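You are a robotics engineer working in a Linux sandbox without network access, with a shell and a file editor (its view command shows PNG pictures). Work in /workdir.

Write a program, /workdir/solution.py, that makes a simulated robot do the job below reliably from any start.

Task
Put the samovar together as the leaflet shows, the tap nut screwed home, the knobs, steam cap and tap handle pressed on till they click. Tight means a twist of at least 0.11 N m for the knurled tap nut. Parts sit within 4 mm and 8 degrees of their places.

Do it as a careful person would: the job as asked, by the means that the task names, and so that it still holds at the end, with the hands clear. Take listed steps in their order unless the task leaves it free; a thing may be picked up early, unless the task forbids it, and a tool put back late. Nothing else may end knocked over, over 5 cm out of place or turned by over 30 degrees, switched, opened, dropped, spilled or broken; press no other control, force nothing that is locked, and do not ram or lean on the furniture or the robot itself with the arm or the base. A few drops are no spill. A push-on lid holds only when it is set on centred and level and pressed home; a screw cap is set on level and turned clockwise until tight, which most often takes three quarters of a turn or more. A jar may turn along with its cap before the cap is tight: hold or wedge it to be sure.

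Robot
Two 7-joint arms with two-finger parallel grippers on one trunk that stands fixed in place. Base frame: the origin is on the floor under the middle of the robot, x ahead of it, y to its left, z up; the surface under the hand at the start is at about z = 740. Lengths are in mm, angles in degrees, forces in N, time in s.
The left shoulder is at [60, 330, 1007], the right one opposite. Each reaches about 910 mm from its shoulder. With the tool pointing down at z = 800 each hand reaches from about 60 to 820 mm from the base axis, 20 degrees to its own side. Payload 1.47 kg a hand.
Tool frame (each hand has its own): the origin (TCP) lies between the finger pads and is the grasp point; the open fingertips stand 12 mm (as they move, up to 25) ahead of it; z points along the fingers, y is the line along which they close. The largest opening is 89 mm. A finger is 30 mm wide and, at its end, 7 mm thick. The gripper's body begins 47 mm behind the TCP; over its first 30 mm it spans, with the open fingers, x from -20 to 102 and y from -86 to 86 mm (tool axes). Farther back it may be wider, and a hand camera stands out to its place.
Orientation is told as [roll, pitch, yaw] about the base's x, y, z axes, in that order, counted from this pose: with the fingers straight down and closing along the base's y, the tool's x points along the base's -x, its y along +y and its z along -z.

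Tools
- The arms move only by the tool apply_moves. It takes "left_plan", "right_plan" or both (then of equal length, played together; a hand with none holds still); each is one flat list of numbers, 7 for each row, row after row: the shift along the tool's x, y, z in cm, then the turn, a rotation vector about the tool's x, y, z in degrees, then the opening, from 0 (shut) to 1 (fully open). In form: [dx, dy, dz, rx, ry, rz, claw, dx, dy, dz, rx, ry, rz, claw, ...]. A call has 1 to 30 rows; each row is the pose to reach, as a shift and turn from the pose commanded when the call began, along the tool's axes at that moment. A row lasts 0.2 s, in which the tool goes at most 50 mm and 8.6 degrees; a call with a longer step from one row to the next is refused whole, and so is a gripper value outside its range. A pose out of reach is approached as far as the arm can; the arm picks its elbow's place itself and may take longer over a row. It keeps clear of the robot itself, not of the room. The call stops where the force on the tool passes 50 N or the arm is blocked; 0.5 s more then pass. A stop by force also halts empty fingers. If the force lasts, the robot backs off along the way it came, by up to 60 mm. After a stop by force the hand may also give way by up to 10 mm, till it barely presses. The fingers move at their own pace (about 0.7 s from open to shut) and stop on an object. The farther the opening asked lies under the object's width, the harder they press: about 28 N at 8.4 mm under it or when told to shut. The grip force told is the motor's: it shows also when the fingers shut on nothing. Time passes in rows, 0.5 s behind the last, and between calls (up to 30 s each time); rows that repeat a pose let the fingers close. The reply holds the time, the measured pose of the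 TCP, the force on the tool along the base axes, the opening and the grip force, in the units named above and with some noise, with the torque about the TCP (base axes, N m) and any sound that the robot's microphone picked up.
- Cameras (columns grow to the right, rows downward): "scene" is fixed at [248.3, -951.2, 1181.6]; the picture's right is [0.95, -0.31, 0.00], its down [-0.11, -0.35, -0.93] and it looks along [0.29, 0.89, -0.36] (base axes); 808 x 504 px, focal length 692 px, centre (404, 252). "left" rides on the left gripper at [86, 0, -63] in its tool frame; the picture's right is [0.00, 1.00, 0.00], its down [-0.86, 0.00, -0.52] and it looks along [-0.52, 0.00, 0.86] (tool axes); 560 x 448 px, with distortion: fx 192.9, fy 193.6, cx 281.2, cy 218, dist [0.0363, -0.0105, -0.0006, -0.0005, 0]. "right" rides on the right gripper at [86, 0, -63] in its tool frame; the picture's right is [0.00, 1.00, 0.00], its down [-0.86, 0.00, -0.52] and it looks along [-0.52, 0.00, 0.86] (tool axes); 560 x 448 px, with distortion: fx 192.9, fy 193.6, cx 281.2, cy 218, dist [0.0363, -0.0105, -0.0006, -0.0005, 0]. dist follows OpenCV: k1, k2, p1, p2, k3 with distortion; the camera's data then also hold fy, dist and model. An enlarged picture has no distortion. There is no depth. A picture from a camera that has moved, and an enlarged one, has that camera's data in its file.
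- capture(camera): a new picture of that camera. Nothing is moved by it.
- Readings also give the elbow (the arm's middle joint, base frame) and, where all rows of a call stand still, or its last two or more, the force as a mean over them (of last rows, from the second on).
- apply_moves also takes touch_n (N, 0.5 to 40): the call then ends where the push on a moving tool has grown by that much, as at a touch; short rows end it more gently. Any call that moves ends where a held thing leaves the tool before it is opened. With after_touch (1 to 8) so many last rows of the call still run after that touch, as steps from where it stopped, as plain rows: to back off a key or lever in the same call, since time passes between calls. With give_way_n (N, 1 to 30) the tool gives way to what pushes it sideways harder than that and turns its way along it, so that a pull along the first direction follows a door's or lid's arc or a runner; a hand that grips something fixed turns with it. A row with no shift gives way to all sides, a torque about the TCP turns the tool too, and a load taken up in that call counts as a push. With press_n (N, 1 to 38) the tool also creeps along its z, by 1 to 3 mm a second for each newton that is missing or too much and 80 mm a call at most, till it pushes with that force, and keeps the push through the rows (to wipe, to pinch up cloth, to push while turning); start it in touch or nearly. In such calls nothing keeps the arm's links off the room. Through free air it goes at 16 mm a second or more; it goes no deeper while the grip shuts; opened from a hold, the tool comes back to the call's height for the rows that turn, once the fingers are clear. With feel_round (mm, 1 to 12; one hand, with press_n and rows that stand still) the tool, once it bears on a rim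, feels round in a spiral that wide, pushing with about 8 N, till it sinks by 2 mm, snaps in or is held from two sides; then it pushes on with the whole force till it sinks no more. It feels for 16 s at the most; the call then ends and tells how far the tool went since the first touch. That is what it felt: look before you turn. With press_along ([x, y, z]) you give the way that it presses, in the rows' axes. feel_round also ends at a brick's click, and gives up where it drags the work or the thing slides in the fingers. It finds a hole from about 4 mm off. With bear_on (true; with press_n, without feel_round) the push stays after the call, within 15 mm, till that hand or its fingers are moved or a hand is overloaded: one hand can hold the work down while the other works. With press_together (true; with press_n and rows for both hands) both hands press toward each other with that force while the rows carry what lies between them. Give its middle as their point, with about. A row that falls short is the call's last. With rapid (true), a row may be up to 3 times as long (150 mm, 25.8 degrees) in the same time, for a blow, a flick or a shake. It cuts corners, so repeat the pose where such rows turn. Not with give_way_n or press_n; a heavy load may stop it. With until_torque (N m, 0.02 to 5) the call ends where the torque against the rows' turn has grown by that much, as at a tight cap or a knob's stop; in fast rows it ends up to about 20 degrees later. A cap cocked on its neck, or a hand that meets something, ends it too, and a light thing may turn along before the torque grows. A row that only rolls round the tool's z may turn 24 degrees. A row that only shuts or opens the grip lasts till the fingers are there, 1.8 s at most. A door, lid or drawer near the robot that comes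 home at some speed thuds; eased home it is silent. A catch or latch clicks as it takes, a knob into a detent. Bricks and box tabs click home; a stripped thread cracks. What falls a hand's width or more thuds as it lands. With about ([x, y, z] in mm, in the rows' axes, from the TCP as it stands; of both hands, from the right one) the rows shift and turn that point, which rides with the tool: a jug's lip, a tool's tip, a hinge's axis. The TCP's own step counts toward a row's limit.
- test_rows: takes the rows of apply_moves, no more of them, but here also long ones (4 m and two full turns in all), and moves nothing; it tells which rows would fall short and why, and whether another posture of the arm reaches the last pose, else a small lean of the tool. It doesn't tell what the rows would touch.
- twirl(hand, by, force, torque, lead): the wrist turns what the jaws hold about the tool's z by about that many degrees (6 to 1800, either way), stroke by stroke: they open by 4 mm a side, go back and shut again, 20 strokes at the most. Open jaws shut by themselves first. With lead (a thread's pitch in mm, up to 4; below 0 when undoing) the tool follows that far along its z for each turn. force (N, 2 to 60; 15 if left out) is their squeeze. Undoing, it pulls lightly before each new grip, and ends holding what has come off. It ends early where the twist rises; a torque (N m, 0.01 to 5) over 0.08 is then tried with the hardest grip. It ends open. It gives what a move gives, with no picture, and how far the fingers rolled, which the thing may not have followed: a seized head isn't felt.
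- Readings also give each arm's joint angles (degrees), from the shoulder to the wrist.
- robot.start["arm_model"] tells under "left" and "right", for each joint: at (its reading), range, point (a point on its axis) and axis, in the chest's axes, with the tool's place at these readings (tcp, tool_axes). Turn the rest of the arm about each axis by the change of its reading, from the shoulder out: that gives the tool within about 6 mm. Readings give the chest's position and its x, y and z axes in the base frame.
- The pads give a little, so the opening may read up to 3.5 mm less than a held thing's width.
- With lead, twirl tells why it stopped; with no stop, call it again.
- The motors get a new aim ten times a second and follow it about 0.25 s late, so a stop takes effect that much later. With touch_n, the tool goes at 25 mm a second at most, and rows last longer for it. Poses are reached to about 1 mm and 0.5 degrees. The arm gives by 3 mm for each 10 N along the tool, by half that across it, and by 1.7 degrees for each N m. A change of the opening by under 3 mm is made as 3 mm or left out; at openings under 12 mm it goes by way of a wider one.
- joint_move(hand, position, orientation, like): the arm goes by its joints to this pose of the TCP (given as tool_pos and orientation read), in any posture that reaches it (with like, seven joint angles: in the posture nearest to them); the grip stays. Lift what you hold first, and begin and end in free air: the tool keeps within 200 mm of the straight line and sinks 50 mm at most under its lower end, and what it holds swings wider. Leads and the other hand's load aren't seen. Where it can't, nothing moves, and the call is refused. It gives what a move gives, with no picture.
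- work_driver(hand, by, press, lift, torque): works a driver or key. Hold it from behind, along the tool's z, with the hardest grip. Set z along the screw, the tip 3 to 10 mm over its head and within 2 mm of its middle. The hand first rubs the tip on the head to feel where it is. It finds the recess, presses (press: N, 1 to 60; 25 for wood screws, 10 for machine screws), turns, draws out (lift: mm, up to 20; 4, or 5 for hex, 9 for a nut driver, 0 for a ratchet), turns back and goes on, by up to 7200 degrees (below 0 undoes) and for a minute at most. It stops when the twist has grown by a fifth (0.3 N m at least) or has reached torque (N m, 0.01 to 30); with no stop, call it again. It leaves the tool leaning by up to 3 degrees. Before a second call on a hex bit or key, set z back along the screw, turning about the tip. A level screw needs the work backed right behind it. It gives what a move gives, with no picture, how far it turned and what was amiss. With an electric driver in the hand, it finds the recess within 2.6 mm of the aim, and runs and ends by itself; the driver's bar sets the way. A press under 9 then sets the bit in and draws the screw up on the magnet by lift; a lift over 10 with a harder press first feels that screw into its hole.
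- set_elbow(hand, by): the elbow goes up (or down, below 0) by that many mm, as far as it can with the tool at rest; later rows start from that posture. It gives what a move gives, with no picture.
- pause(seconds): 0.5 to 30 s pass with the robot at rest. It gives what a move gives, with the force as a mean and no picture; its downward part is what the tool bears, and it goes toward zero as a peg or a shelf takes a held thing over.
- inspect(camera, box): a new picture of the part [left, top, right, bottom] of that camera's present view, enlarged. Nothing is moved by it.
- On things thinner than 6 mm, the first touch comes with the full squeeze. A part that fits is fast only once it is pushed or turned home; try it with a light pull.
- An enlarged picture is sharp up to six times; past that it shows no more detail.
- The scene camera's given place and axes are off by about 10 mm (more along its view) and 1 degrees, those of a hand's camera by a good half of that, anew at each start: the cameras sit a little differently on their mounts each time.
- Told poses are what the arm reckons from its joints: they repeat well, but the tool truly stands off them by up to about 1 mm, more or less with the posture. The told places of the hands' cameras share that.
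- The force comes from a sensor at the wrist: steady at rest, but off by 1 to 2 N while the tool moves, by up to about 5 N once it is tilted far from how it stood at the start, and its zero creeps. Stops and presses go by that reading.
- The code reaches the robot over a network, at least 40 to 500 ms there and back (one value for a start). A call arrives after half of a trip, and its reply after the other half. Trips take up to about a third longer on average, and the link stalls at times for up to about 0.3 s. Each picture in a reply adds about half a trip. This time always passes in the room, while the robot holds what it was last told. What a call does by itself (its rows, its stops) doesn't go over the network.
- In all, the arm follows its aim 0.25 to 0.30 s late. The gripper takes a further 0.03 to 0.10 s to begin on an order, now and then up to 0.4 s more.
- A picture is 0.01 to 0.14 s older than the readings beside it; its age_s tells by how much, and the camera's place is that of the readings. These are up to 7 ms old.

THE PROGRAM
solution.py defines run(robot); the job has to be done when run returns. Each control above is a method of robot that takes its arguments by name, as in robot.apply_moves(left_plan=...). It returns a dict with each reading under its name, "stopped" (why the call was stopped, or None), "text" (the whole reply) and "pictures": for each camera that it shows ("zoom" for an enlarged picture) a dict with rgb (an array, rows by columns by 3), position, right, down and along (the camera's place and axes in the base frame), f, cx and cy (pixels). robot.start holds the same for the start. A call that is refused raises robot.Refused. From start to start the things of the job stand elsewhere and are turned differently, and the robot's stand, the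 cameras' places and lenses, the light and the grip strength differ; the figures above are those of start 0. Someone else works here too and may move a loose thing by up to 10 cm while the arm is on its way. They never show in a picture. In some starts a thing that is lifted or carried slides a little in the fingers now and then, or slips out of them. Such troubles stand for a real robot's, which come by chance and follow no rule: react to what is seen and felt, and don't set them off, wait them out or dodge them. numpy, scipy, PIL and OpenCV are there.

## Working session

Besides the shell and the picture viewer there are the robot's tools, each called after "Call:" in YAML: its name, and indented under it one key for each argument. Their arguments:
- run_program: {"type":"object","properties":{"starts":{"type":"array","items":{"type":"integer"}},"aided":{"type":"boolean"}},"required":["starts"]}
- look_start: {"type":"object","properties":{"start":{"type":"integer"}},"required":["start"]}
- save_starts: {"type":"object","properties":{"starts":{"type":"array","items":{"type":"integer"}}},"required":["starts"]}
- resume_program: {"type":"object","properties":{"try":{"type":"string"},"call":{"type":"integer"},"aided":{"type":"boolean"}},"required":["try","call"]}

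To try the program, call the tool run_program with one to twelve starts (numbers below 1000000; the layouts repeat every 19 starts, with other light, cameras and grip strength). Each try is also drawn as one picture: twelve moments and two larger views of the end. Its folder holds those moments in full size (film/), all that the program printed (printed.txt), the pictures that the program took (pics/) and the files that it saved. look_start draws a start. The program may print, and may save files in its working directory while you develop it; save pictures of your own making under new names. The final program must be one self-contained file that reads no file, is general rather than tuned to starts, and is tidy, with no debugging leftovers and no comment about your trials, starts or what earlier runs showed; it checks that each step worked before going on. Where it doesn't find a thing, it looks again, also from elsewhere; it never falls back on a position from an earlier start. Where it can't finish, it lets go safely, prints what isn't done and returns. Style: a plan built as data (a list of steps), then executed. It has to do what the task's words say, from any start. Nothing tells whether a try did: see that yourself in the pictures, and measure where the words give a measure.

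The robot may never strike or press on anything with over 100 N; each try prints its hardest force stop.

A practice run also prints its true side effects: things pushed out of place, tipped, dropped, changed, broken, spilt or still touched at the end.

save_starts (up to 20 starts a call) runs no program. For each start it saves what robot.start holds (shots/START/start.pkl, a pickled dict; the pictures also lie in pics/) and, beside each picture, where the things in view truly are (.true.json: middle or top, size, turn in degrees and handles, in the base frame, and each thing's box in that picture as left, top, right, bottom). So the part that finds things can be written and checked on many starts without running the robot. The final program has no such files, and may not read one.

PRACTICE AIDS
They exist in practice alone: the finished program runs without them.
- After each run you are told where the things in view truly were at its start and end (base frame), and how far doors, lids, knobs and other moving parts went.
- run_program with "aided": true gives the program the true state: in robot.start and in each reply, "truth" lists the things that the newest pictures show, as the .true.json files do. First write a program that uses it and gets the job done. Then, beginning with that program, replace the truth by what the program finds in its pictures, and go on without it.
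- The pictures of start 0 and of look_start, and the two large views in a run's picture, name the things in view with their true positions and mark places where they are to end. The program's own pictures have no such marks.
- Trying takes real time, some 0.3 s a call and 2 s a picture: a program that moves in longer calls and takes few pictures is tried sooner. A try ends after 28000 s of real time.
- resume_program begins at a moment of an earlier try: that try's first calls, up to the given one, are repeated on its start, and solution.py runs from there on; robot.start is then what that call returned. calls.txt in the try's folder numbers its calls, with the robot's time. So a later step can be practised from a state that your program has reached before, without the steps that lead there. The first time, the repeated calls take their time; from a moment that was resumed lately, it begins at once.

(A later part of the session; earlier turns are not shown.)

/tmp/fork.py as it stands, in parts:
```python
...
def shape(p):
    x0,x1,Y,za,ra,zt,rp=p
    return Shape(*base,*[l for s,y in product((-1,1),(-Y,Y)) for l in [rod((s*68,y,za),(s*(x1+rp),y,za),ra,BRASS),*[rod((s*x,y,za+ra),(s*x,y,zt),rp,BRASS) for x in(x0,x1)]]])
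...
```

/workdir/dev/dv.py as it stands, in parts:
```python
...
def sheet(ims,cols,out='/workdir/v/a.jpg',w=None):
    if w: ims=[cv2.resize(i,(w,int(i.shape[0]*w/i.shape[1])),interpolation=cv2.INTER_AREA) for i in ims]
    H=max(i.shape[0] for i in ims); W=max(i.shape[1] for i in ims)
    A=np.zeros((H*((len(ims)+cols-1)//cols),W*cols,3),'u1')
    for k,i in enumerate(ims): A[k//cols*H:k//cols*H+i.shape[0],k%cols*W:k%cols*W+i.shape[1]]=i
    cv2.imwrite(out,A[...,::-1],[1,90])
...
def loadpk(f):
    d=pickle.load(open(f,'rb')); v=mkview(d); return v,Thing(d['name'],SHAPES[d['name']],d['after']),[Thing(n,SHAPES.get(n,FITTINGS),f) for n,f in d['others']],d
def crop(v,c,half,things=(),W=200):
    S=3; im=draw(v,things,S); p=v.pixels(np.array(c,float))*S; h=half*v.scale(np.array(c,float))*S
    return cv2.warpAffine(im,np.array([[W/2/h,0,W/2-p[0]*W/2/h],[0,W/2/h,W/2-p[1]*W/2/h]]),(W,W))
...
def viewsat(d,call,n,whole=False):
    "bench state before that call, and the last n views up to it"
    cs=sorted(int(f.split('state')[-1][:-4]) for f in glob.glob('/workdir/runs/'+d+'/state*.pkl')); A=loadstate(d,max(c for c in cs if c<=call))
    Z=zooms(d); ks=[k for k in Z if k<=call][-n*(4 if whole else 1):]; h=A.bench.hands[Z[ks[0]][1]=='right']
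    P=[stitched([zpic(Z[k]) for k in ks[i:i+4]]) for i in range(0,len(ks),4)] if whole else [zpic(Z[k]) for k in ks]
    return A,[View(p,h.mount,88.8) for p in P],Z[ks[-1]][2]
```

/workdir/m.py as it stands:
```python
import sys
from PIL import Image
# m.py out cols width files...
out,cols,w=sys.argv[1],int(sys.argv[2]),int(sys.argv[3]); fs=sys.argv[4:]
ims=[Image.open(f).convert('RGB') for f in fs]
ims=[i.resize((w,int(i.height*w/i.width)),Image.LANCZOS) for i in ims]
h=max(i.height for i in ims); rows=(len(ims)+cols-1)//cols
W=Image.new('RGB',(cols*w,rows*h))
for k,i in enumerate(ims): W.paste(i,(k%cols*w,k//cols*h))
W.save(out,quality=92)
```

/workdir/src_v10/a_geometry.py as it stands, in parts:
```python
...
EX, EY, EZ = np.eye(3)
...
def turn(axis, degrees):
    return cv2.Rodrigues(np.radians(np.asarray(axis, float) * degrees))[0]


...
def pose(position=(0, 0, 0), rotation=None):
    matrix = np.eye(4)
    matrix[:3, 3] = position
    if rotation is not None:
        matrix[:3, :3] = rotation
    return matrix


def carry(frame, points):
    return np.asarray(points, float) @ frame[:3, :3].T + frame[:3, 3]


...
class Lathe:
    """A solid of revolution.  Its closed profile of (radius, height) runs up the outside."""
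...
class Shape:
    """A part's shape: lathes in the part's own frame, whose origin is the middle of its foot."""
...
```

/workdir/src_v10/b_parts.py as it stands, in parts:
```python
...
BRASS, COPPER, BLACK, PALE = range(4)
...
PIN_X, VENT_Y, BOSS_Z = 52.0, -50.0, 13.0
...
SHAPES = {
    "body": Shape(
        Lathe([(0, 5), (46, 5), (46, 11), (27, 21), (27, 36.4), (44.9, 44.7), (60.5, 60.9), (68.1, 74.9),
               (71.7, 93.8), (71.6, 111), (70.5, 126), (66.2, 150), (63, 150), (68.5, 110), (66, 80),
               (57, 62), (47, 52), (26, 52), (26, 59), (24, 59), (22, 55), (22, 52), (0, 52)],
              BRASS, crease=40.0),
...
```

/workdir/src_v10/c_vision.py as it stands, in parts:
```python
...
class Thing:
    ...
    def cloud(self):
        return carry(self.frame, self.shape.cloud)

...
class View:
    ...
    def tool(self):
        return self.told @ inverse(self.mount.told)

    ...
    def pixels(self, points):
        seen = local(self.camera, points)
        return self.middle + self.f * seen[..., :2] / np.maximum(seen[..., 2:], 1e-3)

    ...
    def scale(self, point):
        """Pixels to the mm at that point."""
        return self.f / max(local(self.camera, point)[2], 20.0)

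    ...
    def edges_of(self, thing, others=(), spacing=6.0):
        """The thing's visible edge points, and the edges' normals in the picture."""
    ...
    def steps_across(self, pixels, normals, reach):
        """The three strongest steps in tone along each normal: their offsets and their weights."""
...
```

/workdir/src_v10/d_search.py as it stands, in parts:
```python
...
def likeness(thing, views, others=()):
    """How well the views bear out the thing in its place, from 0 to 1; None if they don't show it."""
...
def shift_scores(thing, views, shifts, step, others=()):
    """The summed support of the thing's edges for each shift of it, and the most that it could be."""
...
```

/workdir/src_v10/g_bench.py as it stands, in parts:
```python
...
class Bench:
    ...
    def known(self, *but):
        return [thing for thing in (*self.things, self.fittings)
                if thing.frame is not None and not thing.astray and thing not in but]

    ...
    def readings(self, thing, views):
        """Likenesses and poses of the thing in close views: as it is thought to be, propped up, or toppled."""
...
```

View /workdir/v/a.jpg

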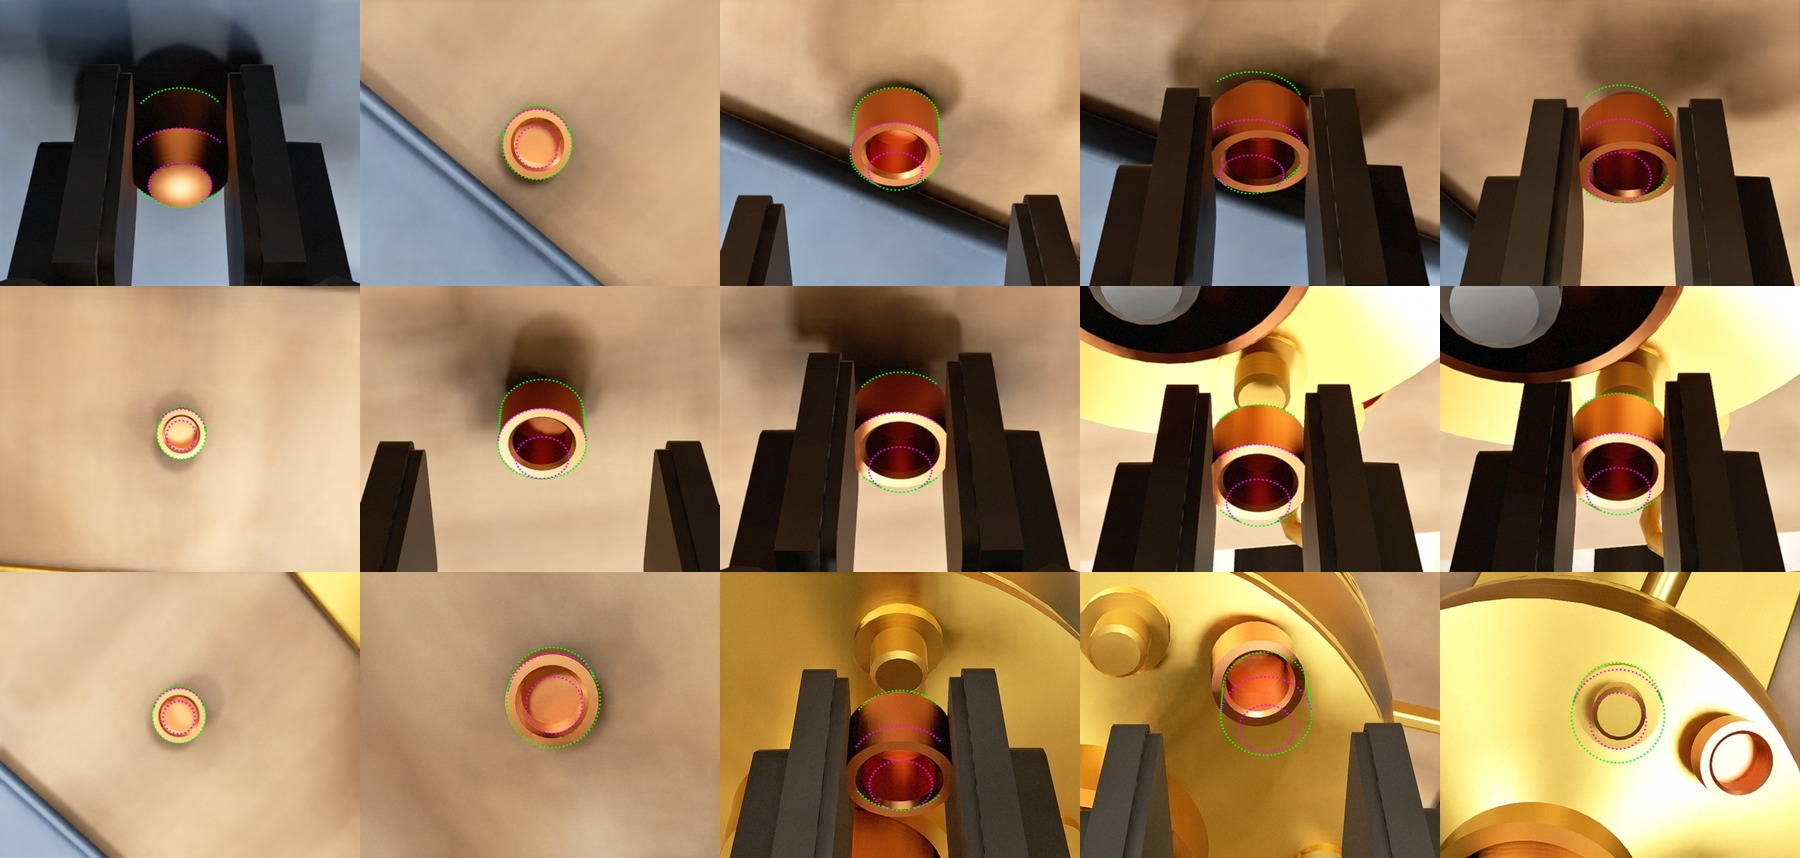

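```bash
cd /workdir; cat src/b_parts.py | sed -n 1,73p; cat > /tmp/a.py <<'E'
exec(open('/workdir/dev/dv.py').read())
for call,at in ((410,(498.3,-166.3,742.8)),(432,(507,-131,740)),(526,(505,-128,740))):
    A,V,_=viewsat('034_start240',call,3); b=A.bench
    t=[t for t in b.things if t.name=='steam cap'][0]; t.frame=pose(at); t.astray=True
    print(call)
    for s,f in b.readings(t,V):
        q=t.at(f); fl=t.at(f@t.shape.end_for_end)
        print('  %.2f'%s,q.centre,'lean %.0f'%q.lean,'h %.1f'%(q.cloud[:,2].min()-740),'flip %.2f'%(likeness(fl,V,b.known(t)) or 0))
E
OMP_NUM_THREADS=1 python3 /tmp/a.py
```

```text
# ---------------------------------------------------------------- the parts

BRASS, COPPER, BLACK, PALE = range(4)

# Places on the body, whose tap points along its -y, and on the lid, whose vent does too.
RING_AT = np.array([0.0, -143.0, 0.0])
TAP_AT = np.array([0.0, -118.3, 0.0])
FORK_X, FORK_Y, FORK_Z = 104.5, 27.0, 130.0
PIN_X, VENT_Y, BOSS_Z = 52.0, -50.0, 13.0


def chain(points, radius, colour):
    return [rod(a, b, radius, colour) for a, b in zip(points, points[1:])]


def fork(side, y):
    return [rod((side * 68, y, 124.2), (side * 112, y, 124.2), 2.8, BRASS),
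            *[rod((side * x, y, 127), (side * x, y, 137), 1.9, BRASS) for x in (FORK_X - 5.8, FORK_X + 5.8)]]


def stud(at, boss, radius, top):
    return Lathe([(0, 9), (boss, 9), (boss, BOSS_Z), (radius, BOSS_Z), (radius, top - 0.8),
                  (radius - 0.8, top), (0, top)], BRASS, at)


SHAPES = {
    "body": Shape(
        Lathe([(0, 5), (46, 5), (46, 11), (27, 21), (27, 36.4), (44.9, 44.7), (60.5, 60.9), (68.1, 74.9),
               (71.7, 93.8), (71.6, 111), (70.5, 126), (66.2, 150), (63, 150), (68.5, 110), (66, 80),
               (57, 62), (47, 52), (26, 52), (26, 59), (24, 59), (22, 55), (22, 52), (0, 52)],
              BRASS, crease=40.0),
        Lathe([(0, 43.5), (4.4, 43.5), (5.4, 57.6), (10, 62), (10, 88), (8, 88), (7, 87), (7, 66), (0, 66)],
              BRASS, TAP_AT),
        Lathe([(22.8, 4), (25.2, 4), (25.2, 7.2), (23, 7.2)], BRASS, RING_AT),
        rod((0, -66, 73.5), (0, -110, 73.5), 6, BRASS),
        *[rod((0, y, 0), (0, y, 4), radius, BRASS, drawn=False) for y, radius in ((0, 70), (-80, 55), (-141, 44))],
        *[lathe for side, y in product((-1, 1), (-FORK_Y, FORK_Y)) for lathe in fork(side, y)]),
    "drip bowl": Shape(Lathe([(0, 0), (21.5, 0), (22, 5), (27.9, 13.7), (29, 27), (27, 27), (26.3, 14.7),
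                              (20, 5), (0, 5)], COPPER, crease=35.0)),
    "tap cone": Shape(Lathe([(0, 0), (5, 0), (6.5, 1.5), (6.5, 22), (5, 22), (5, 45), (4, 46), (0, 46)], PALE)),
    "tap nut": Shape(Lathe([(10.5, 0), (13.5, 0), (13.5, 12), (5.5, 12), (5.5, 9), (10.5, 9)], BRASS)),
    "tap handle": Shape(Lathe([(0, 11), (5.2, 11), (5.2, 0), (8.5, 0), (8.5, 16), (0, 16)], BRASS),
                        torus((0, 0, 27), EY, 12.9, 2.85, BRASS)),
    "grip": Shape(Lathe([(0, 9), (6.6, 9), (8.9, 13), (8.9, 49), (6.6, 53), (0, 53)], COPPER, crease=50.0),
                  rod((0, 0, 0), (0, 0, 9), 2.7, PALE), rod((0, 0, 53), (0, 0, 62), 2.7, PALE)),
    "fire tube": Shape(Lathe([(18.5, 0), (21, 0), (21, 140), (18.5, 140), (18.5, 78), (14.4, 78), (14.4, 75),
                              (18.5, 75)], COPPER)),
    "basket": Shape(Lathe([(0, 0), (17.5, 0), (17.5, 35), (15.5, 35), (15.5, 3), (3, 3), (3, 62), (6.4, 64),
                           (6.4, 74), (4.4, 76), (0, 76)], BLACK)),
    "lid": Shape(Lathe([(22, 0), (62, 0), (62, 5), (68, 5), (68, 8.7), (26, 16), (26, 30), (22, 30)], BRASS),
                 stud((-PIN_X, 0, 0), 7, 2.8, 22), stud((PIN_X, 0, 0), 7, 2.8, 22),
                 stud((0, VENT_Y, 0), 8.5, 5.2, 20)),
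    "steam cap": Shape(Lathe([(0, 9), (5.4, 9), (5.4, 0), (8.5, 0), (8.5, 10), (5, 14), (0, 14)], COPPER)),
    "knob": Shape(Lathe([(0, 11), (3, 11), (3, 0), (7, 0), (7, 5.5), (10, 11), (10, 18), (6, 22), (0, 22)], BLACK)),
    "crown": Shape(Lathe([(22, 0), (25, 0), (25, 17.5), (36, 28), (36, 39.5), (38, 42), (35.5, 42), (33, 32),
                          (22, 32), (22, 17), (17, 14), (17, 10), (22, 10)], BRASS)),
    "teapot": Shape(
        Lathe([(0, 0), (30, 0), (30, 6), (40, 15.8), (43.7, 28), (42.2, 39.4), (35.4, 51.9), (27, 59),
               (27, 70), (23.5, 70), (23.5, 58), (40, 28), (0, 4)], PALE, crease=50.0),
        *chain([(40, 0, 21), (56, 0, 32), (62, 0, 50), (70, 0, 61)], 5.0, PALE),
        *chain([(-34, 0, 51), (-57, 0, 53), (-68, 0, 40), (-62, 0, 23), (-38, 0, 14)], 4.3, PALE)),
    "strainer": Shape(Lathe([(0, 0), (19.2, 0), (22.5, 36), (26.5, 36), (26.5, 45), (22, 45), (20.4, 44), (18, 3),
                             (0, 3)], PALE, crease=40.0)),
    "teapot lid": Shape(Lathe([(0, 0), (19.3, 0), (19.3, 6), (26, 6), (26, 8.7), (5, 15.2), (8.3, 22),
                               (8.2, 26.3), (4.5, 30), (0, 30)], PALE, crease=60.0)),
}

# The tray of the small parts has a round nest and two pairs of rails.
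FITTINGS_AT, RAIL_Z = (-95.0, -25.0, TRAY_FLOOR), 3.6
FITTINGS = Shape(Lathe([(7, 0), (12, 0), (12, 8), (7, 8)], PALE),
                 *[rod((-14, y, 2), (14, y, 2), 1.6, PALE) for y in (57.5, 72.5, 112.5, 127.5)])


410
  0.88 [ 498.34 -166.32  753.47] lean 0 h 6.4 flip 0.66
  0.88 [ 498.34 -166.31  753.53] lean 0 h 6.5 flip 0.66
  0.88 [ 498.34 -166.31  753.53] lean 0 h 6.5 flip 0.66
  0.88 [ 498.34 -166.31  753.53] lean 0 h 6.5 flip 0.66
  0.88 [ 498.35 -166.31  753.6 ] lean 0 h 6.6 flip 0.65
  0.88 [ 498.34 -166.31  753.53] lean 0 h 6.5 flip 0.66
  0.64 [ 497.94 -166.35  762.72] lean 3 h 15.3 flip 0.54
  0.64 [ 497.85 -166.23  762.74] lean 4 h 15.2 flip 0.55
  0.61 [ 498.9  -166.69  746.59] lean 0 h -0.4 flip 0.60
  0.42 [ 498.33 -169.6   748.52] lean 91 h -0.0 flip 0.35
  0.41 [ 500.89 -168.46  748.46] lean 90 h -0.1 flip 0.31
  0.52 [ 499.47 -169.44  748.38] lean 131 h 0.0 flip 0.37
  0.50 [ 499.07 -169.53  748.31] lean 131 h -0.1 flip 0.43
  0.82 [ 498.27 -166.35  748.65] lean 180 h 1.7 flip 0.62
432
  0.88 [ 507.83 -131.06  753.25] lean 1 h 6.1 flip 0.71
  0.88 [ 507.83 -131.06  753.4 ] lean 1 h 6.2 flip 0.71
  0.88 [ 507.84 -131.06  753.35] lean 1 h 6.2 flip 0.71
  0.88 [ 507.83 -131.06  753.4 ] lean 1 h 6.2 flip 0.71
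  0.88 [ 507.84 -131.05  753.42] lean 1 h 6.3 flip 0.71
  0.87 [ 507.84 -131.06  753.4 ] lean 1 h 6.2 flip 0.71
  0.88 [ 507.84 -131.06  753.58] lean 1 h 6.4 flip 0.70
  0.88 [ 507.84 -131.05  753.41] lean 1 h 6.3 flip 0.70
  0.68 [ 507.93 -131.    747.7 ] lean 0 h 0.7 flip 0.81
  0.41 [ 507.81 -130.1   748.57] lean 90 h 0.1 flip 0.41
  0.37 [ 509.02 -130.76  748.55] lean 91 h 0.0 flip 0.38
  0.50 [ 508.61 -134.4   748.45] lean 132 h 0.1 flip 0.45
  0.50 [ 509.02 -134.88  748.4 ] lean 131 h 0.0 flip 0.34
  0.84 [ 507.89 -131.01  748.32] lean 180 h 1.3 flip 0.70
526
  0.87 [ 505.94 -127.81  751.97] lean 1 h 4.9 flip 0.72
  0.87 [ 505.95 -127.81  752.08] lean 0 h 5.0 flip 0.71
  0.88 [ 505.95 -127.81  752.07] lean 0 h 5.0 flip 0.71
  0.87 [ 505.95 -127.81  752.08] lean 0 h 5.0 flip 0.71
  0.85 [ 505.94 -127.92  752.36] lean 2 h 5.0 flip 0.69
  0.87 [ 505.95 -127.81  752.09] lean 0 h 5.0 flip 0.70
  0.69 [ 506.38 -127.14  761.56] lean 8 h 13.5 flip 0.56
  0.71 [ 506.56 -127.05  761.32] lean 9 h 13.1 flip 0.57
  0.69 [ 506.17 -127.76  747.72] lean 0 h 0.7 flip 0.78
  0.47 [ 506.94 -127.52  748.4 ] lean 91 h -0.1 flip 0.45
  0.44 [ 507.4  -127.64  748.42] lean 90 h -0.1 flip 0.45
  0.53 [ 506.38 -130.69  748.44] lean 131 h 0.1 flip 0.42
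  0.53 [ 506.83 -130.33  748.32] lean 131 h -0.0 flip 0.43
  0.83 [ 505.95 -127.81  747.85] lean 180 h 0.8 flip 0.68
```

```bash
cd /workdir && ./lg 034_start240 570 622 'follow_slide|see_seated|w 88' | cut -c1-150 | head -40
```

```text
[571] l 14 t3.0 [539.1,13.5,924.6] [0.2,9.5,22.9] F [0.0,0.0,0.8] w 16.7 28.0 j7 -94.7 TOUCH14
[571] set steam cap proud -1.59
[572] l 2 t2.0 [539.3,13.4,924.7] [0.1,9.5,22.9] F [0.1,0.1,0.0] w 16.7 28.0 j7 -94.7 TOUCH2
[573] l 1 [538.7,13.6,924.9] [0.2,9.5,22.9] F [-1.3,1.2,1.3] Tz -0.1 w 27.5 0.1 j7 -94.7 
[574] l 3 [538.7,13.1,954.8] [0.1,9.5,22.9] F [0.4,-0.1,0.0] w 28.1 0.1 j7 -95.5 
[575] see check steam cap 0.36 [-2.86 -0.02 -0.01 -0.02 0.09 -0.] at [534.72 13.42 897.99] lean 0.1 err 
[576] l 2 [538.9,13.4,1000.7] [0.1,9.5,22.9] F [0.4,-0.2,-0.1] Tz -0.03 w 28.1 0.1 j7 -97.0 
[586] see see_samovar body 0.57 [-0.62 -0.63 0. 0. 0. -0.27] at [582.99 -6.74 740.] lean 0.0 err 
[592] see readings steam cap 0.36 [0.21 -0.72 -2.31 -11.37 1.29 0.24] at [534.48 -17.25 895.68] lean 11.4 err 
[592] see readings steam cap 0.37 [0.02 0.01 -0.08 0.37 2.36 12.63] at [534.5 -17.24 895.61] lean 11.3 err 
[592] see readings steam cap 0.27 [-2.27 -1.42 -0.28 0.63 2.18 1.35] at [532.01 -17.95 901.72] lean 2.3 err 
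[592] see readings steam cap 0.27 [0.03 0.1 -0.27 0.44 0.07 2.01] at [532.04 -17.85 901.45] lean 2.5 err 
[592] see readings steam cap 0.2 [0.29 1.71 0.1 -4.79 1.85 -4.97] at [534.57 -14.82 906.09] lean 5.1 err 
[592] see readings steam cap 0.25 [-1.87 -2.8 0.25 10. -3.47 -1.22] at [532.7 -17.62 906.34] lean 5.5 err 
[592] see readings steam cap 0.23 [-1.65 -1.47 0.28 -0.19 0.12 -2.51] at [532.62 -18. 911.28] lean 0.2 err 
[592] see readings steam cap 0.23 [-0.02 0.01 0.02 0.01 -0.04 2.39] at [532.61 -17.99 911.3] lean 0.2 err 
[592] search steam cap [0.] [494.15 -1.2 739.99] lean 0 
[592] search steam cap [0. 0.] [499.56 1.62 748.48] lean 90 
[592] search steam cap [0. 0.] [493.35 2.84 752.98] lean 131 
[592] search steam cap [0.] [493.18 -0.87 754.] lean 180 
[608] search steam cap [0. 0. 0. 0.] [564.77 132.41 740.01] lean 0 
[608] search steam cap [0.21 0. 0. 0.] [434.29 1.09 748.6] lean 90 
[609] l 4 [533.7,-17.4,980.2] [0.1,0.0,-101.7] F [0.4,-0.1,0.1] w 0.0 21.0 j7 128.8 
[610] l 3 t8.0 [533.8,-16.4,947.4] [0.1,0.0,-101.7] F [0.0,-0.3,0.0] w 0.0 21.2 j7 129.4 
[611] l 6 t3.0 [534.5,-16.6,929.2] [0.0,0.0,-101.7] F [-0.2,0.3,0.8] w 0.0 21.5 j7 129.7 TOUCH6
[612] l 4 [534.4,-16.7,929.2] [0.2,0.0,-101.7] F [-2.7,2.6,8.1] w 0.0 22.3 j7 129.8 
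[613] l 4 [534.4,-16.6,929.1] [0.5,-0.1,-101.7] F [-3.4,2.7,14.7] w 0.0 22.4 j7 129.8 
[614] l 5 [534.3,-16.6,929.1] [0.6,-0.1,-101.7] F [-6.2,5.4,22.7] w 0.0 21.6 j7 129.8 
[615] l 5 [534.2,-16.6,929.1] [0.9,-0.1,-101.7] F [-6.9,6.7,29.9] w 0.0 22.3 j7 129.8 
[616] l 4 [534.1,-16.5,929.1] [1.2,-0.3,-101.7] F [-4.9,4.9,33.2] w 0.0 21.8 j7 129.8 
[617] l 4 [534.0,-16.5,929.1] [1.4,-0.4,-101.7] F [-4.6,5.0,37.2] w 0.0 22.6 j7 129.8 
[618] l 3 [534.0,-16.4,929.1] [1.7,-0.5,-101.7] F [-3.6,3.4,39.4] w 0.0 22.5 j7 129.8 
[619] l 3 [533.7,-16.3,929.3] [1.9,-0.6,-101.7] F [-2.7,3.3,42.0] w 0.0 21.8 j7 129.8 
[620] l 4 [530.4,-11.8,949.0] [0.0,0.0,-101.7] F [0.0,-0.4,-0.2] w 0.0 21.2 j7 128.3 
[620] !! trouble in click the steam cap has not clicked
[621] l 5 t6.0 [531.2,-11.5,969.6] [0.1,0.0,-101.7] F [0.0,-0.6,-0.2] w 0.0 20.4 j7 127.6 
[622] l 1 [530.7,-11.9,993.0] [0.1,-0.1,-101.7] F [0.2,-0.1,-0.3] w 0.0 20.4 j7 127.8 
```

```bash
cd /workdir && ./lg 034_start240 436 571 | grep -E 'see_seated|slid' | cut -c1-130; grep -l "has not clicked\|not under the fingertips" runs/*/printed.txt | tr '\n' ' '; cd runs/034_start240; python3 ../../m.py ../../v/a.jpg 4 450 o538_123*jpg o540_126*jpg o542_129*jpg o553_134*jpg o555_137*jpg o566_142*jpg o568_145*jpg o570_148*jpg
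```

```text
[443] see follow_slide steam cap 0.64 [-0.14 -0.04 5.89 0.02 0.19 -0.] at [535.11 -12.82 918.86] lean 0.2 err 
[443] see follow_slide steam cap 0.58 [-0.24 -0.01 6.06 0.15 1.18 0.01] at [535.01 -12.8 919.03] lean 1.2 err 
[443] see see_seated lid 0.8 [-0.32 -0.12 0. 0. -0. -0.18] at [582.82 -5.78 883.99] lean 0.0 err 
[446] see follow_slide steam cap 0.62 [-0.12 -0.05 5.91 0.01 0.17 0.] at [534.84 -12.45 910.86] lean 0.2 err 
[446] see follow_slide steam cap 0.58 [-0.2 -0.03 6.02 0.11 0.95 0.01] at [534.76 -12.43 910.98] lean 1.0 err 
[454] see follow_slide steam cap 0.68 [-0.11 -0.03 6.06 -0.01 -0.04 -0.] at [533.76 -13.13 918.47] lean 0.2 err 
[454] see follow_slide steam cap 0.63 [-0.67 0.05 5.9 0.17 1.36 0.01] at [533.21 -13.05 918.31] lean 1.6 err 
[454] see see_seated lid 0.83 [0.27 -0. -0. -0. -0. 0.34] at [583.09 -5.79 883.99] lean 0.0 err 
[457] see follow_slide steam cap 0.68 [-0.14 -0.02 6.1 -0. 0.05 -0.] at [534.38 -12.54 911.16] lean 0.3 err 
[457] see follow_slide steam cap 0.68 [-0.65 0.05 5.81 0.12 0.98 0.] at [533.87 -12.47 910.87] lean 1.2 err 
[465] see follow_slide steam cap 0.68 [-0.1 -0.01 6.17 -0.02 -0.13 -0.] at [533.79 -13.24 917.89] lean 0.5 err 
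[465] see follow_slide steam cap 0.64 [-0.71 0.07 6.02 0.17 1.41 0.] at [533.18 -13.15 917.74] lean 1.1 err 
[465] see see_seated lid 0.83 [0.19 0.09 -0. 0. -0. -0.13] at [583.28 -5.7 883.99] lean 0.0 err 
[468] see follow_slide steam cap 0.68 [-0.12 -0.03 6.24 -0.01 0.01 -0.] at [534.58 -13.14 910.83] lean 0.2 err 
[468] see follow_slide steam cap 0.65 [-0.66 0.05 5.98 0.13 1.08 0.] at [534.05 -13.06 910.57] lean 1.3 err 
[479] see follow_slide steam cap 0.66 [-0.12 -0.05 6.4 -0.01 -0.02 -0.] at [508.89 -131.13 754.77] lean 0.2 err 
[479] see follow_slide steam cap 0.61 [-0.69 0.08 6.21 0.25 1.38 0.01] at [508.32 -131. 754.59] lean 1.4 err 
[502] see see_seated lid 0.83 [0.07 0.21 0. 0. 0. -0.1] at [583.44 -5.56 883.99] lean 0.0 err 
[514] see follow_slide steam cap 0.31 [0.02 -0. 7.47 -0. -0. -0.] at [502.16 -129.84 756.66] lean 0.0 err 
[514] see follow_slide steam cap 0.5 [1.12 1.36 5.04 4.47 -3.77 -0.04] at [503.26 -128.48 754.24] lean 5.9 err 
[538] see follow_slide steam cap 0.67 [-0.08 0. 6.11 -0.02 0.04 0.] at [533.73 -13.09 917.13] lean 0.4 err 
[538] see follow_slide steam cap 0.68 [2.39 0.99 4.02 3.99 -9.5 0.02] at [536.21 -12.1 915.03] lean 10.2 err 
[538] see see_seated lid 0.63 [0.17 -0.14 -0. -0. -0. -4.41] at [583.61 -5.7 883.99] lean 0.0 err 
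[540] see follow_slide steam cap 0.68 [-0.05 -0.02 6.14 -0.01 0.04 0.] at [533.81 -8.49 918.47] lean 0.2 err 
[540] see follow_slide steam cap 0.68 [2.36 0.97 4.11 3.87 -9.2 -0.03] at [536.22 -7.49 916.44] lean 10.3 err 
[540] see see_seated lid 0.78 [0.15 -0.07 0. 0. 0. 3.92] at [583.76 -5.78 883.99] lean 0.0 err 
[542] see follow_slide steam cap 0.62 [-0.04 -0.06 6.14 -0.02 0.05 0.] at [534.16 -11.88 918.33] lean 0.4 err 
[542] see follow_slide steam cap 0.69 [2.29 0.91 4.1 3.71 -8.83 -0.09] at [536.5 -10.92 916.29] lean 9.5 err 
[542] see see_seated lid 0.71 [-0.17 0.08 0. 0. 0. -0.04] at [583.59 -5.7 883.99] lean 0.0 err 
[545] see follow_slide steam cap 0.6 [-0.07 -0.05 6.22 -0.04 0.09 0.] at [533.9 -11.91 905.24] lean 0.3 err 
[545] see follow_slide steam cap 0.69 [2.27 0.91 4.17 3.66 -8.69 -0.07] at [536.23 -10.95 903.19] lean 9.4 err 
[553] see follow_slide steam cap 0.63 [-0.03 -0.05 6.24 -0. -0. -0.] at [534.35 -12.69 917.95] lean 0.3 err 
[553] see follow_slide steam cap 0.7 [2.24 0.89 4.33 3.6 -8.56 -0.08] at [536.61 -11.75 916.03] lean 9.2 err 
[553] ! slid steam cap [-1.29 -0.03 1.76 0.02 -9.28 -0.01]
[553] see see_seated lid 0.74 [0.12 -0.1 0. 0. -0. 1.01] at [583.71 -5.8 883.99] lean 0.0 err 
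[555] see follow_slide steam cap 0.72 [0.05 0.03 5.94 0. -0.03 -0.02] at [534.42 -12.99 917.68] lean 0.4 err 
[555] see follow_slide steam cap 0.73 [0.35 0.15 5.6 0.62 -1.51 -0.01] at [534.71 -12.87 917.34] lean 1.6 err 
[555] see see_seated lid 0.76 [-0.29 -1.04 0. -0. 0. -1.25] at [583.41 -6.84 884.] lean 0.0 err 
[558] see follow_slide steam cap 0.71 [0.03 0.03 5.92 0. -0.03 -0.01] at [534.67 -13.45 902.96] lean 0.3 err 
[558] see follow_slide steam cap 0.72 [0.21 0.09 5.78 0.34 -0.82 -0.01] at [534.84 -13.39 902.82] lean 0.9 err 
[566] see follow_slide steam cap 0.7 [0.05 -0.01 5.97 0. -0.04 -0.01] at [534.11 -12.56 917.62] lean 0.1 err 
[566] see follow_slide steam cap 0.71 [0.26 0.08 5.82 0.39 -0.96 -0.01] at [534.32 -12.48 917.48] lean 0.9 err 
[566] see see_seated lid 0.77 [0.38 0.63 0. 0. -0. -10.81] at [583.79 -6.21 884.] lean 0.0 err 
[568] see follow_slide steam cap 0.7 [0.06 -0.01 5.96 0. -0.04 -0.01] at [534.07 -2.76 917.09] lean 0.1 err 
[568] see follow_slide steam cap 0.7 [0.2 0.05 5.85 0.29 -0.7 -0.01] at [534.21 -2.7 916.98] lean 0.6 err 
[568] see see_seated lid 0.72 [-0.31 0.03 0. 0. 0. -10.] at [583.49 -6.18 884.] lean 0.0 err 
[570] see follow_slide steam cap 0.7 [0.05 0.04 6.08 -0.01 -0. -0.01] at [535.45 5.22 917.89] lean 0.3 err 
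[570] see follow_slide steam cap 0.7 [0.36 0.16 5.76 0.66 -1.58 -0.] at [535.76 5.34 917.56] lean 1.9 err 
[570] see see_seated lid 0.77 [0.12 0.08 0. 0. 0. -9.58] at [583.6 -6.1 884.] lean 0.0 err 
runs/015_start38/printed.txt runs/034_start240/printed.txt 
```

View /workdir/v/a.jpg

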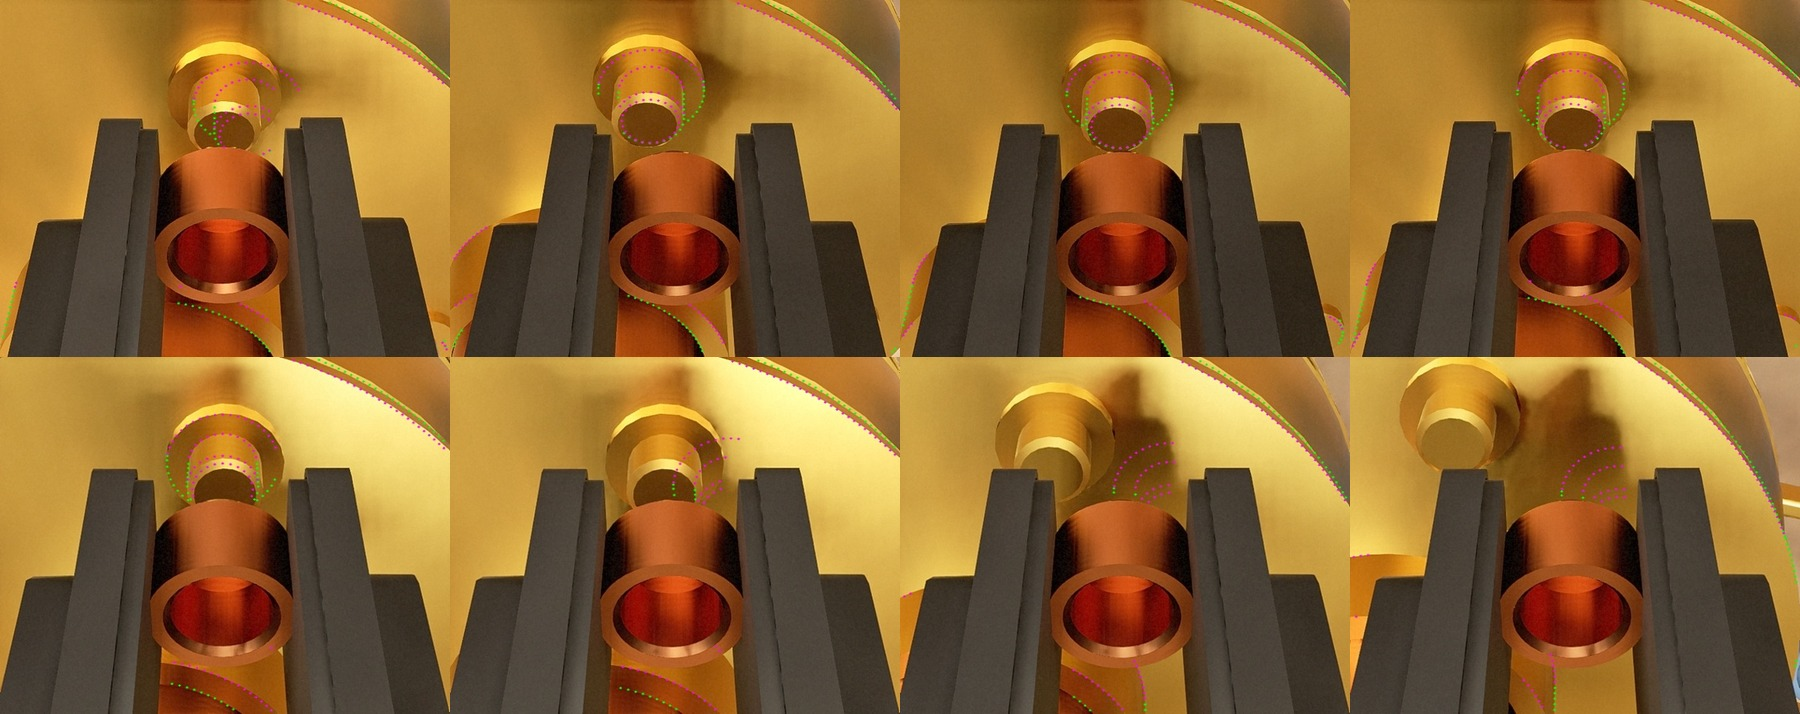

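```bash
cd /workdir; ls runs/0{25,26,34}_*/o*see_seated_lid.pk | wc -l; cat > /tmp/a.py <<'E'
exec(open('/workdir/dev/dv.py').read())
ims=[]
for s in (237,238,239,241,242,243,244,228):
    fs=sorted(glob.glob(f'/workdir/runs/034_start{s}/o*see_seated_lid.pk'),key=lambda f:int(f.split('/o')[-1].split('_')[0]))
    for f in fs[:2]:
        v,t,o,d=loadpk(f)
        P=carry(t.frame,[(0,VENT_Y,15),(-PIN_X,0,15),(PIN_X,0,15)])
        p=P[np.linalg.norm(P-v.tool[:3,3],axis=1).argmin()]
        ims.append(crop(v,p,14,[t],300))
sheet(ims,6)
E
OMP_NUM_THREADS=1 python3 /tmp/a.py
```

```text
185
```

View /workdir/v/a.jpg

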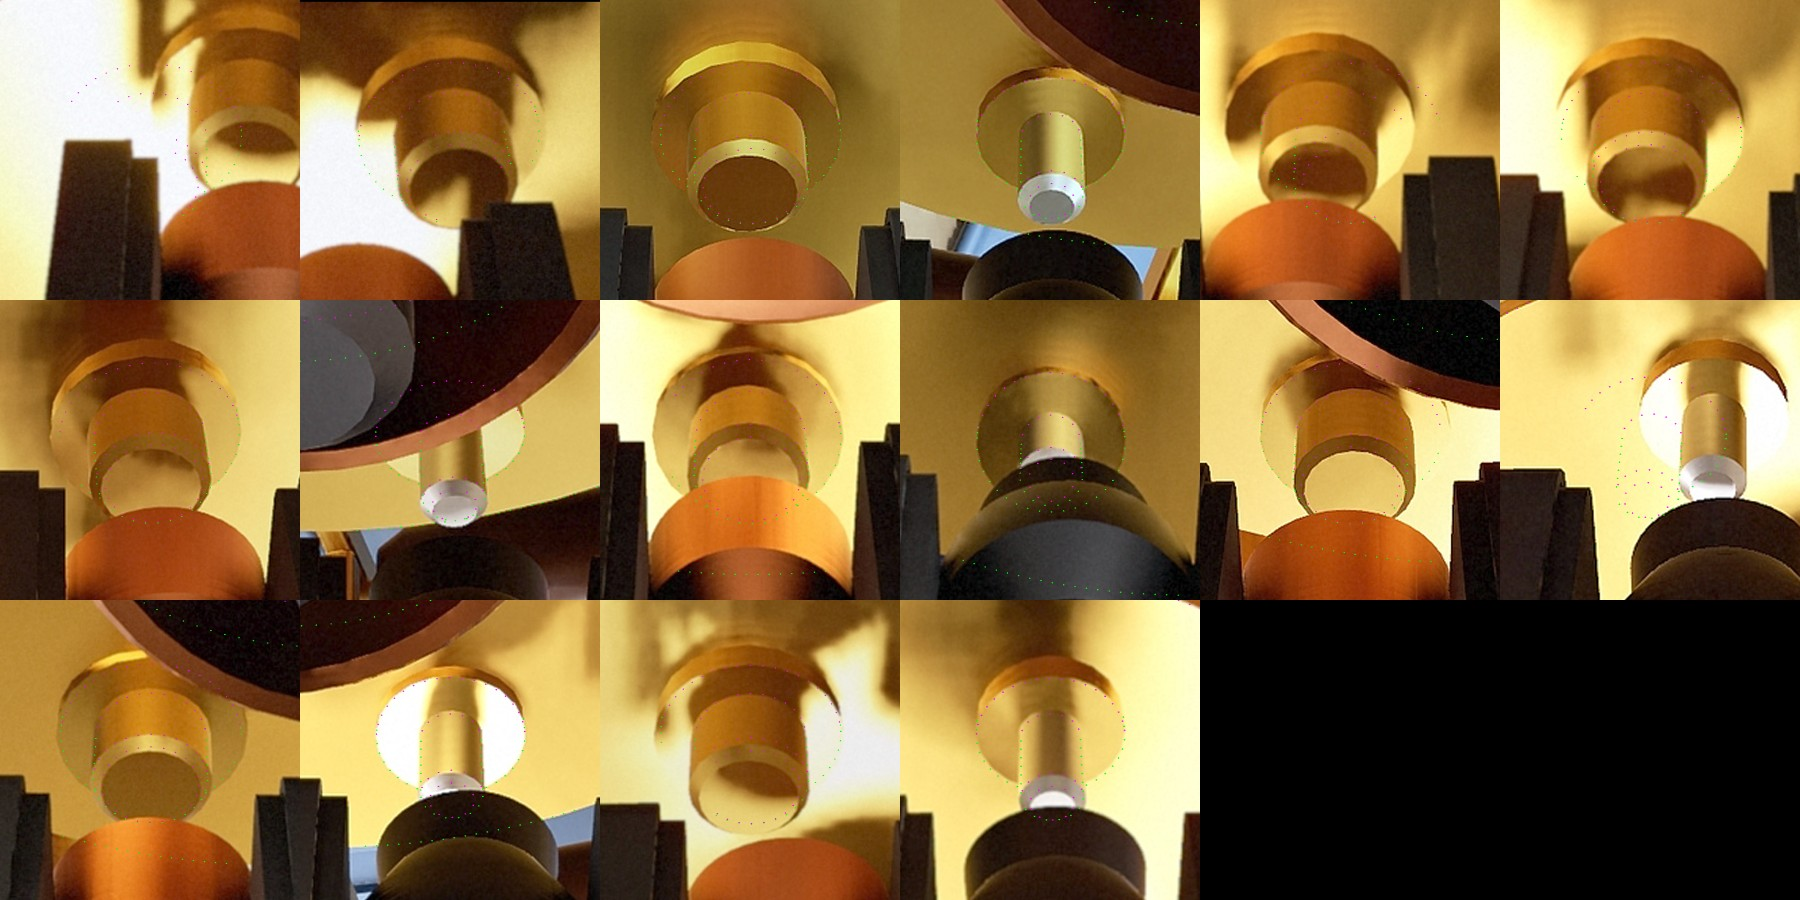

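```bash
cd /workdir && cat > dev/studfit.py <<'E'
exec(open('/workdir/dev/dv.py').read())
from scipy.optimize import minimize
which=sys.argv[1]
LID=SHAPES['lid'].lathes[0]
def model(p,k):
    if which=='vent':
        br,bz,r,top,ch,cr,y=p; at=(0,-y,0)
        prof=[(0,8),(br,8),(br,bz),(r,bz),(r,top-ch),(r-cr,top),(0,top)]
    else:
        br,bz,r,top,ch,cr,x,hr,hz=p; at=((-1,1)[k-1]*x,0,0)
        prof=[(0,8),(br,8),(br,bz),(r,bz),(r,top-ch-hz),(hr,top-ch),(hr-cr,top),(0,top)]
    return Shape(Lathe(prof,BRASS,at))
p0=np.array([8.5,12.2,5.2,20,1.2,1.0,50.] if which=='vent' else [7,12.5,2.8,22,1.2,1.1,52,3.1,1.0])
D=[]
for f in sorted(glob.glob('/workdir/runs/0[23][456]_*/o*see_seated_lid.pk')):
    v,t,o,d=loadpk(f)
    if v.scale(t.centre)<5: continue
    P=carry(t.frame,[(0,VENT_Y,15),(-PIN_X,0,15),(PIN_X,0,15)]); k=np.linalg.norm(P-v.tool[:3,3],axis=1).argmin()
    if (k==0)!=(which=='vent') or np.linalg.norm((P[k]-v.tool[:3,3])[:2])>25: continue
    sh=model(p0,k); occ=[x for x in o if x.name in('steam cap','knob','fire tube')]+[Thing('l',Shape(LID),t.frame)]
    best=max((shift_scores(Thing('s',sh,t.frame@pose(rotation=turn(EZ,a))),[v],np.zeros((1,3)),.7,occ)[0][0],a) for a in np.arange(-12,12.1,.5))
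    D.append([v,t.frame@pose(rotation=turn(EZ,best[1])),k,occ,best[1]])
    if len(D)>=36: break
print(len(D),np.array([d[4] for d in D]))
def score(p):
    tot=[]
    for v,fr,k,occ,_ in D:
        t=Thing('s',model(p,k),fr); P,n,o=v.edges_of(t,occ)
        if len(P)<20: continue
        off,w=v.steps_across(v.pixels(P),n,10); off=off/v.scale(t.centre)
        tot.append((w*np.exp(-.5*(off/.3)**2)).max(1).mean())
    return np.mean(tot)
p=p0.copy(); s=score(p); print(p,s)
for step in (.4,.2,.1):
    for it in range(2):
        for i in range(len(p)):
            for sg in (1,-1):
                while True:
                    q=p.copy(); q[i]+=sg*step; r=score(q) if q.min()>.05 else 0
                    if r<=s: break
                    p,s=q,r
    print(p,round(s,3),flush=True)
E
export OMP_NUM_THREADS=1; (timeout 550 python3 dev/studfit.py vent > /tmp/v.txt 2>&1 & timeout 550 python3 dev/studfit.py pin > /tmp/p.txt 2>&1; wait); cat /tmp/v.txt /tmp/p.txt
```

```text
36 [  0.    0.    0.    0.    0.    0.    0.5  -0.5   0.5  -0.5 -11.5   0.    0.    0.    0.5   0.    0.    0.5   0.5   0.   -3.5   0.   -3.   -0.5  -0.5   0.   12.   12.   12.  -11.    0.    0.5   0.
   3.5   0.   11.5]
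[ 8.5 12.2  5.2 20.   1.2  1.  50. ] 0.5440133313397593
[ 8.9 12.6  5.2 20.4  1.2  1.  50. ] 0.636
[ 8.9 12.6  5.4 20.8  1.2  0.8 50. ] 0.685
[ 8.9 12.7  5.4 20.9  1.3  0.9 50. ] 0.69
36 [ 0.  11.   0.   0.   0.   0.   0.   0.   0.   0.   0.   0.   0.   6.5  0.  10.5  0.   0.   0.   0.   0.   0.   0.   0.   0.   0.   0.   0.   0.   0.   0.   0.   0.   0.   0.   0. ]
[ 7.  12.5  2.8 22.   1.2  1.1 52.   3.1  1. ] 0.668338701312889
[ 7.  12.9  2.8 22.8  0.8  1.1 52.   3.1  1.8] 0.797
[ 7.  12.9  3.  22.8  1.   1.1 52.   3.1  1.6] 0.835
[ 7.  12.8  3.  22.9  1.1  1.  52.   3.   1.6] 0.846
```

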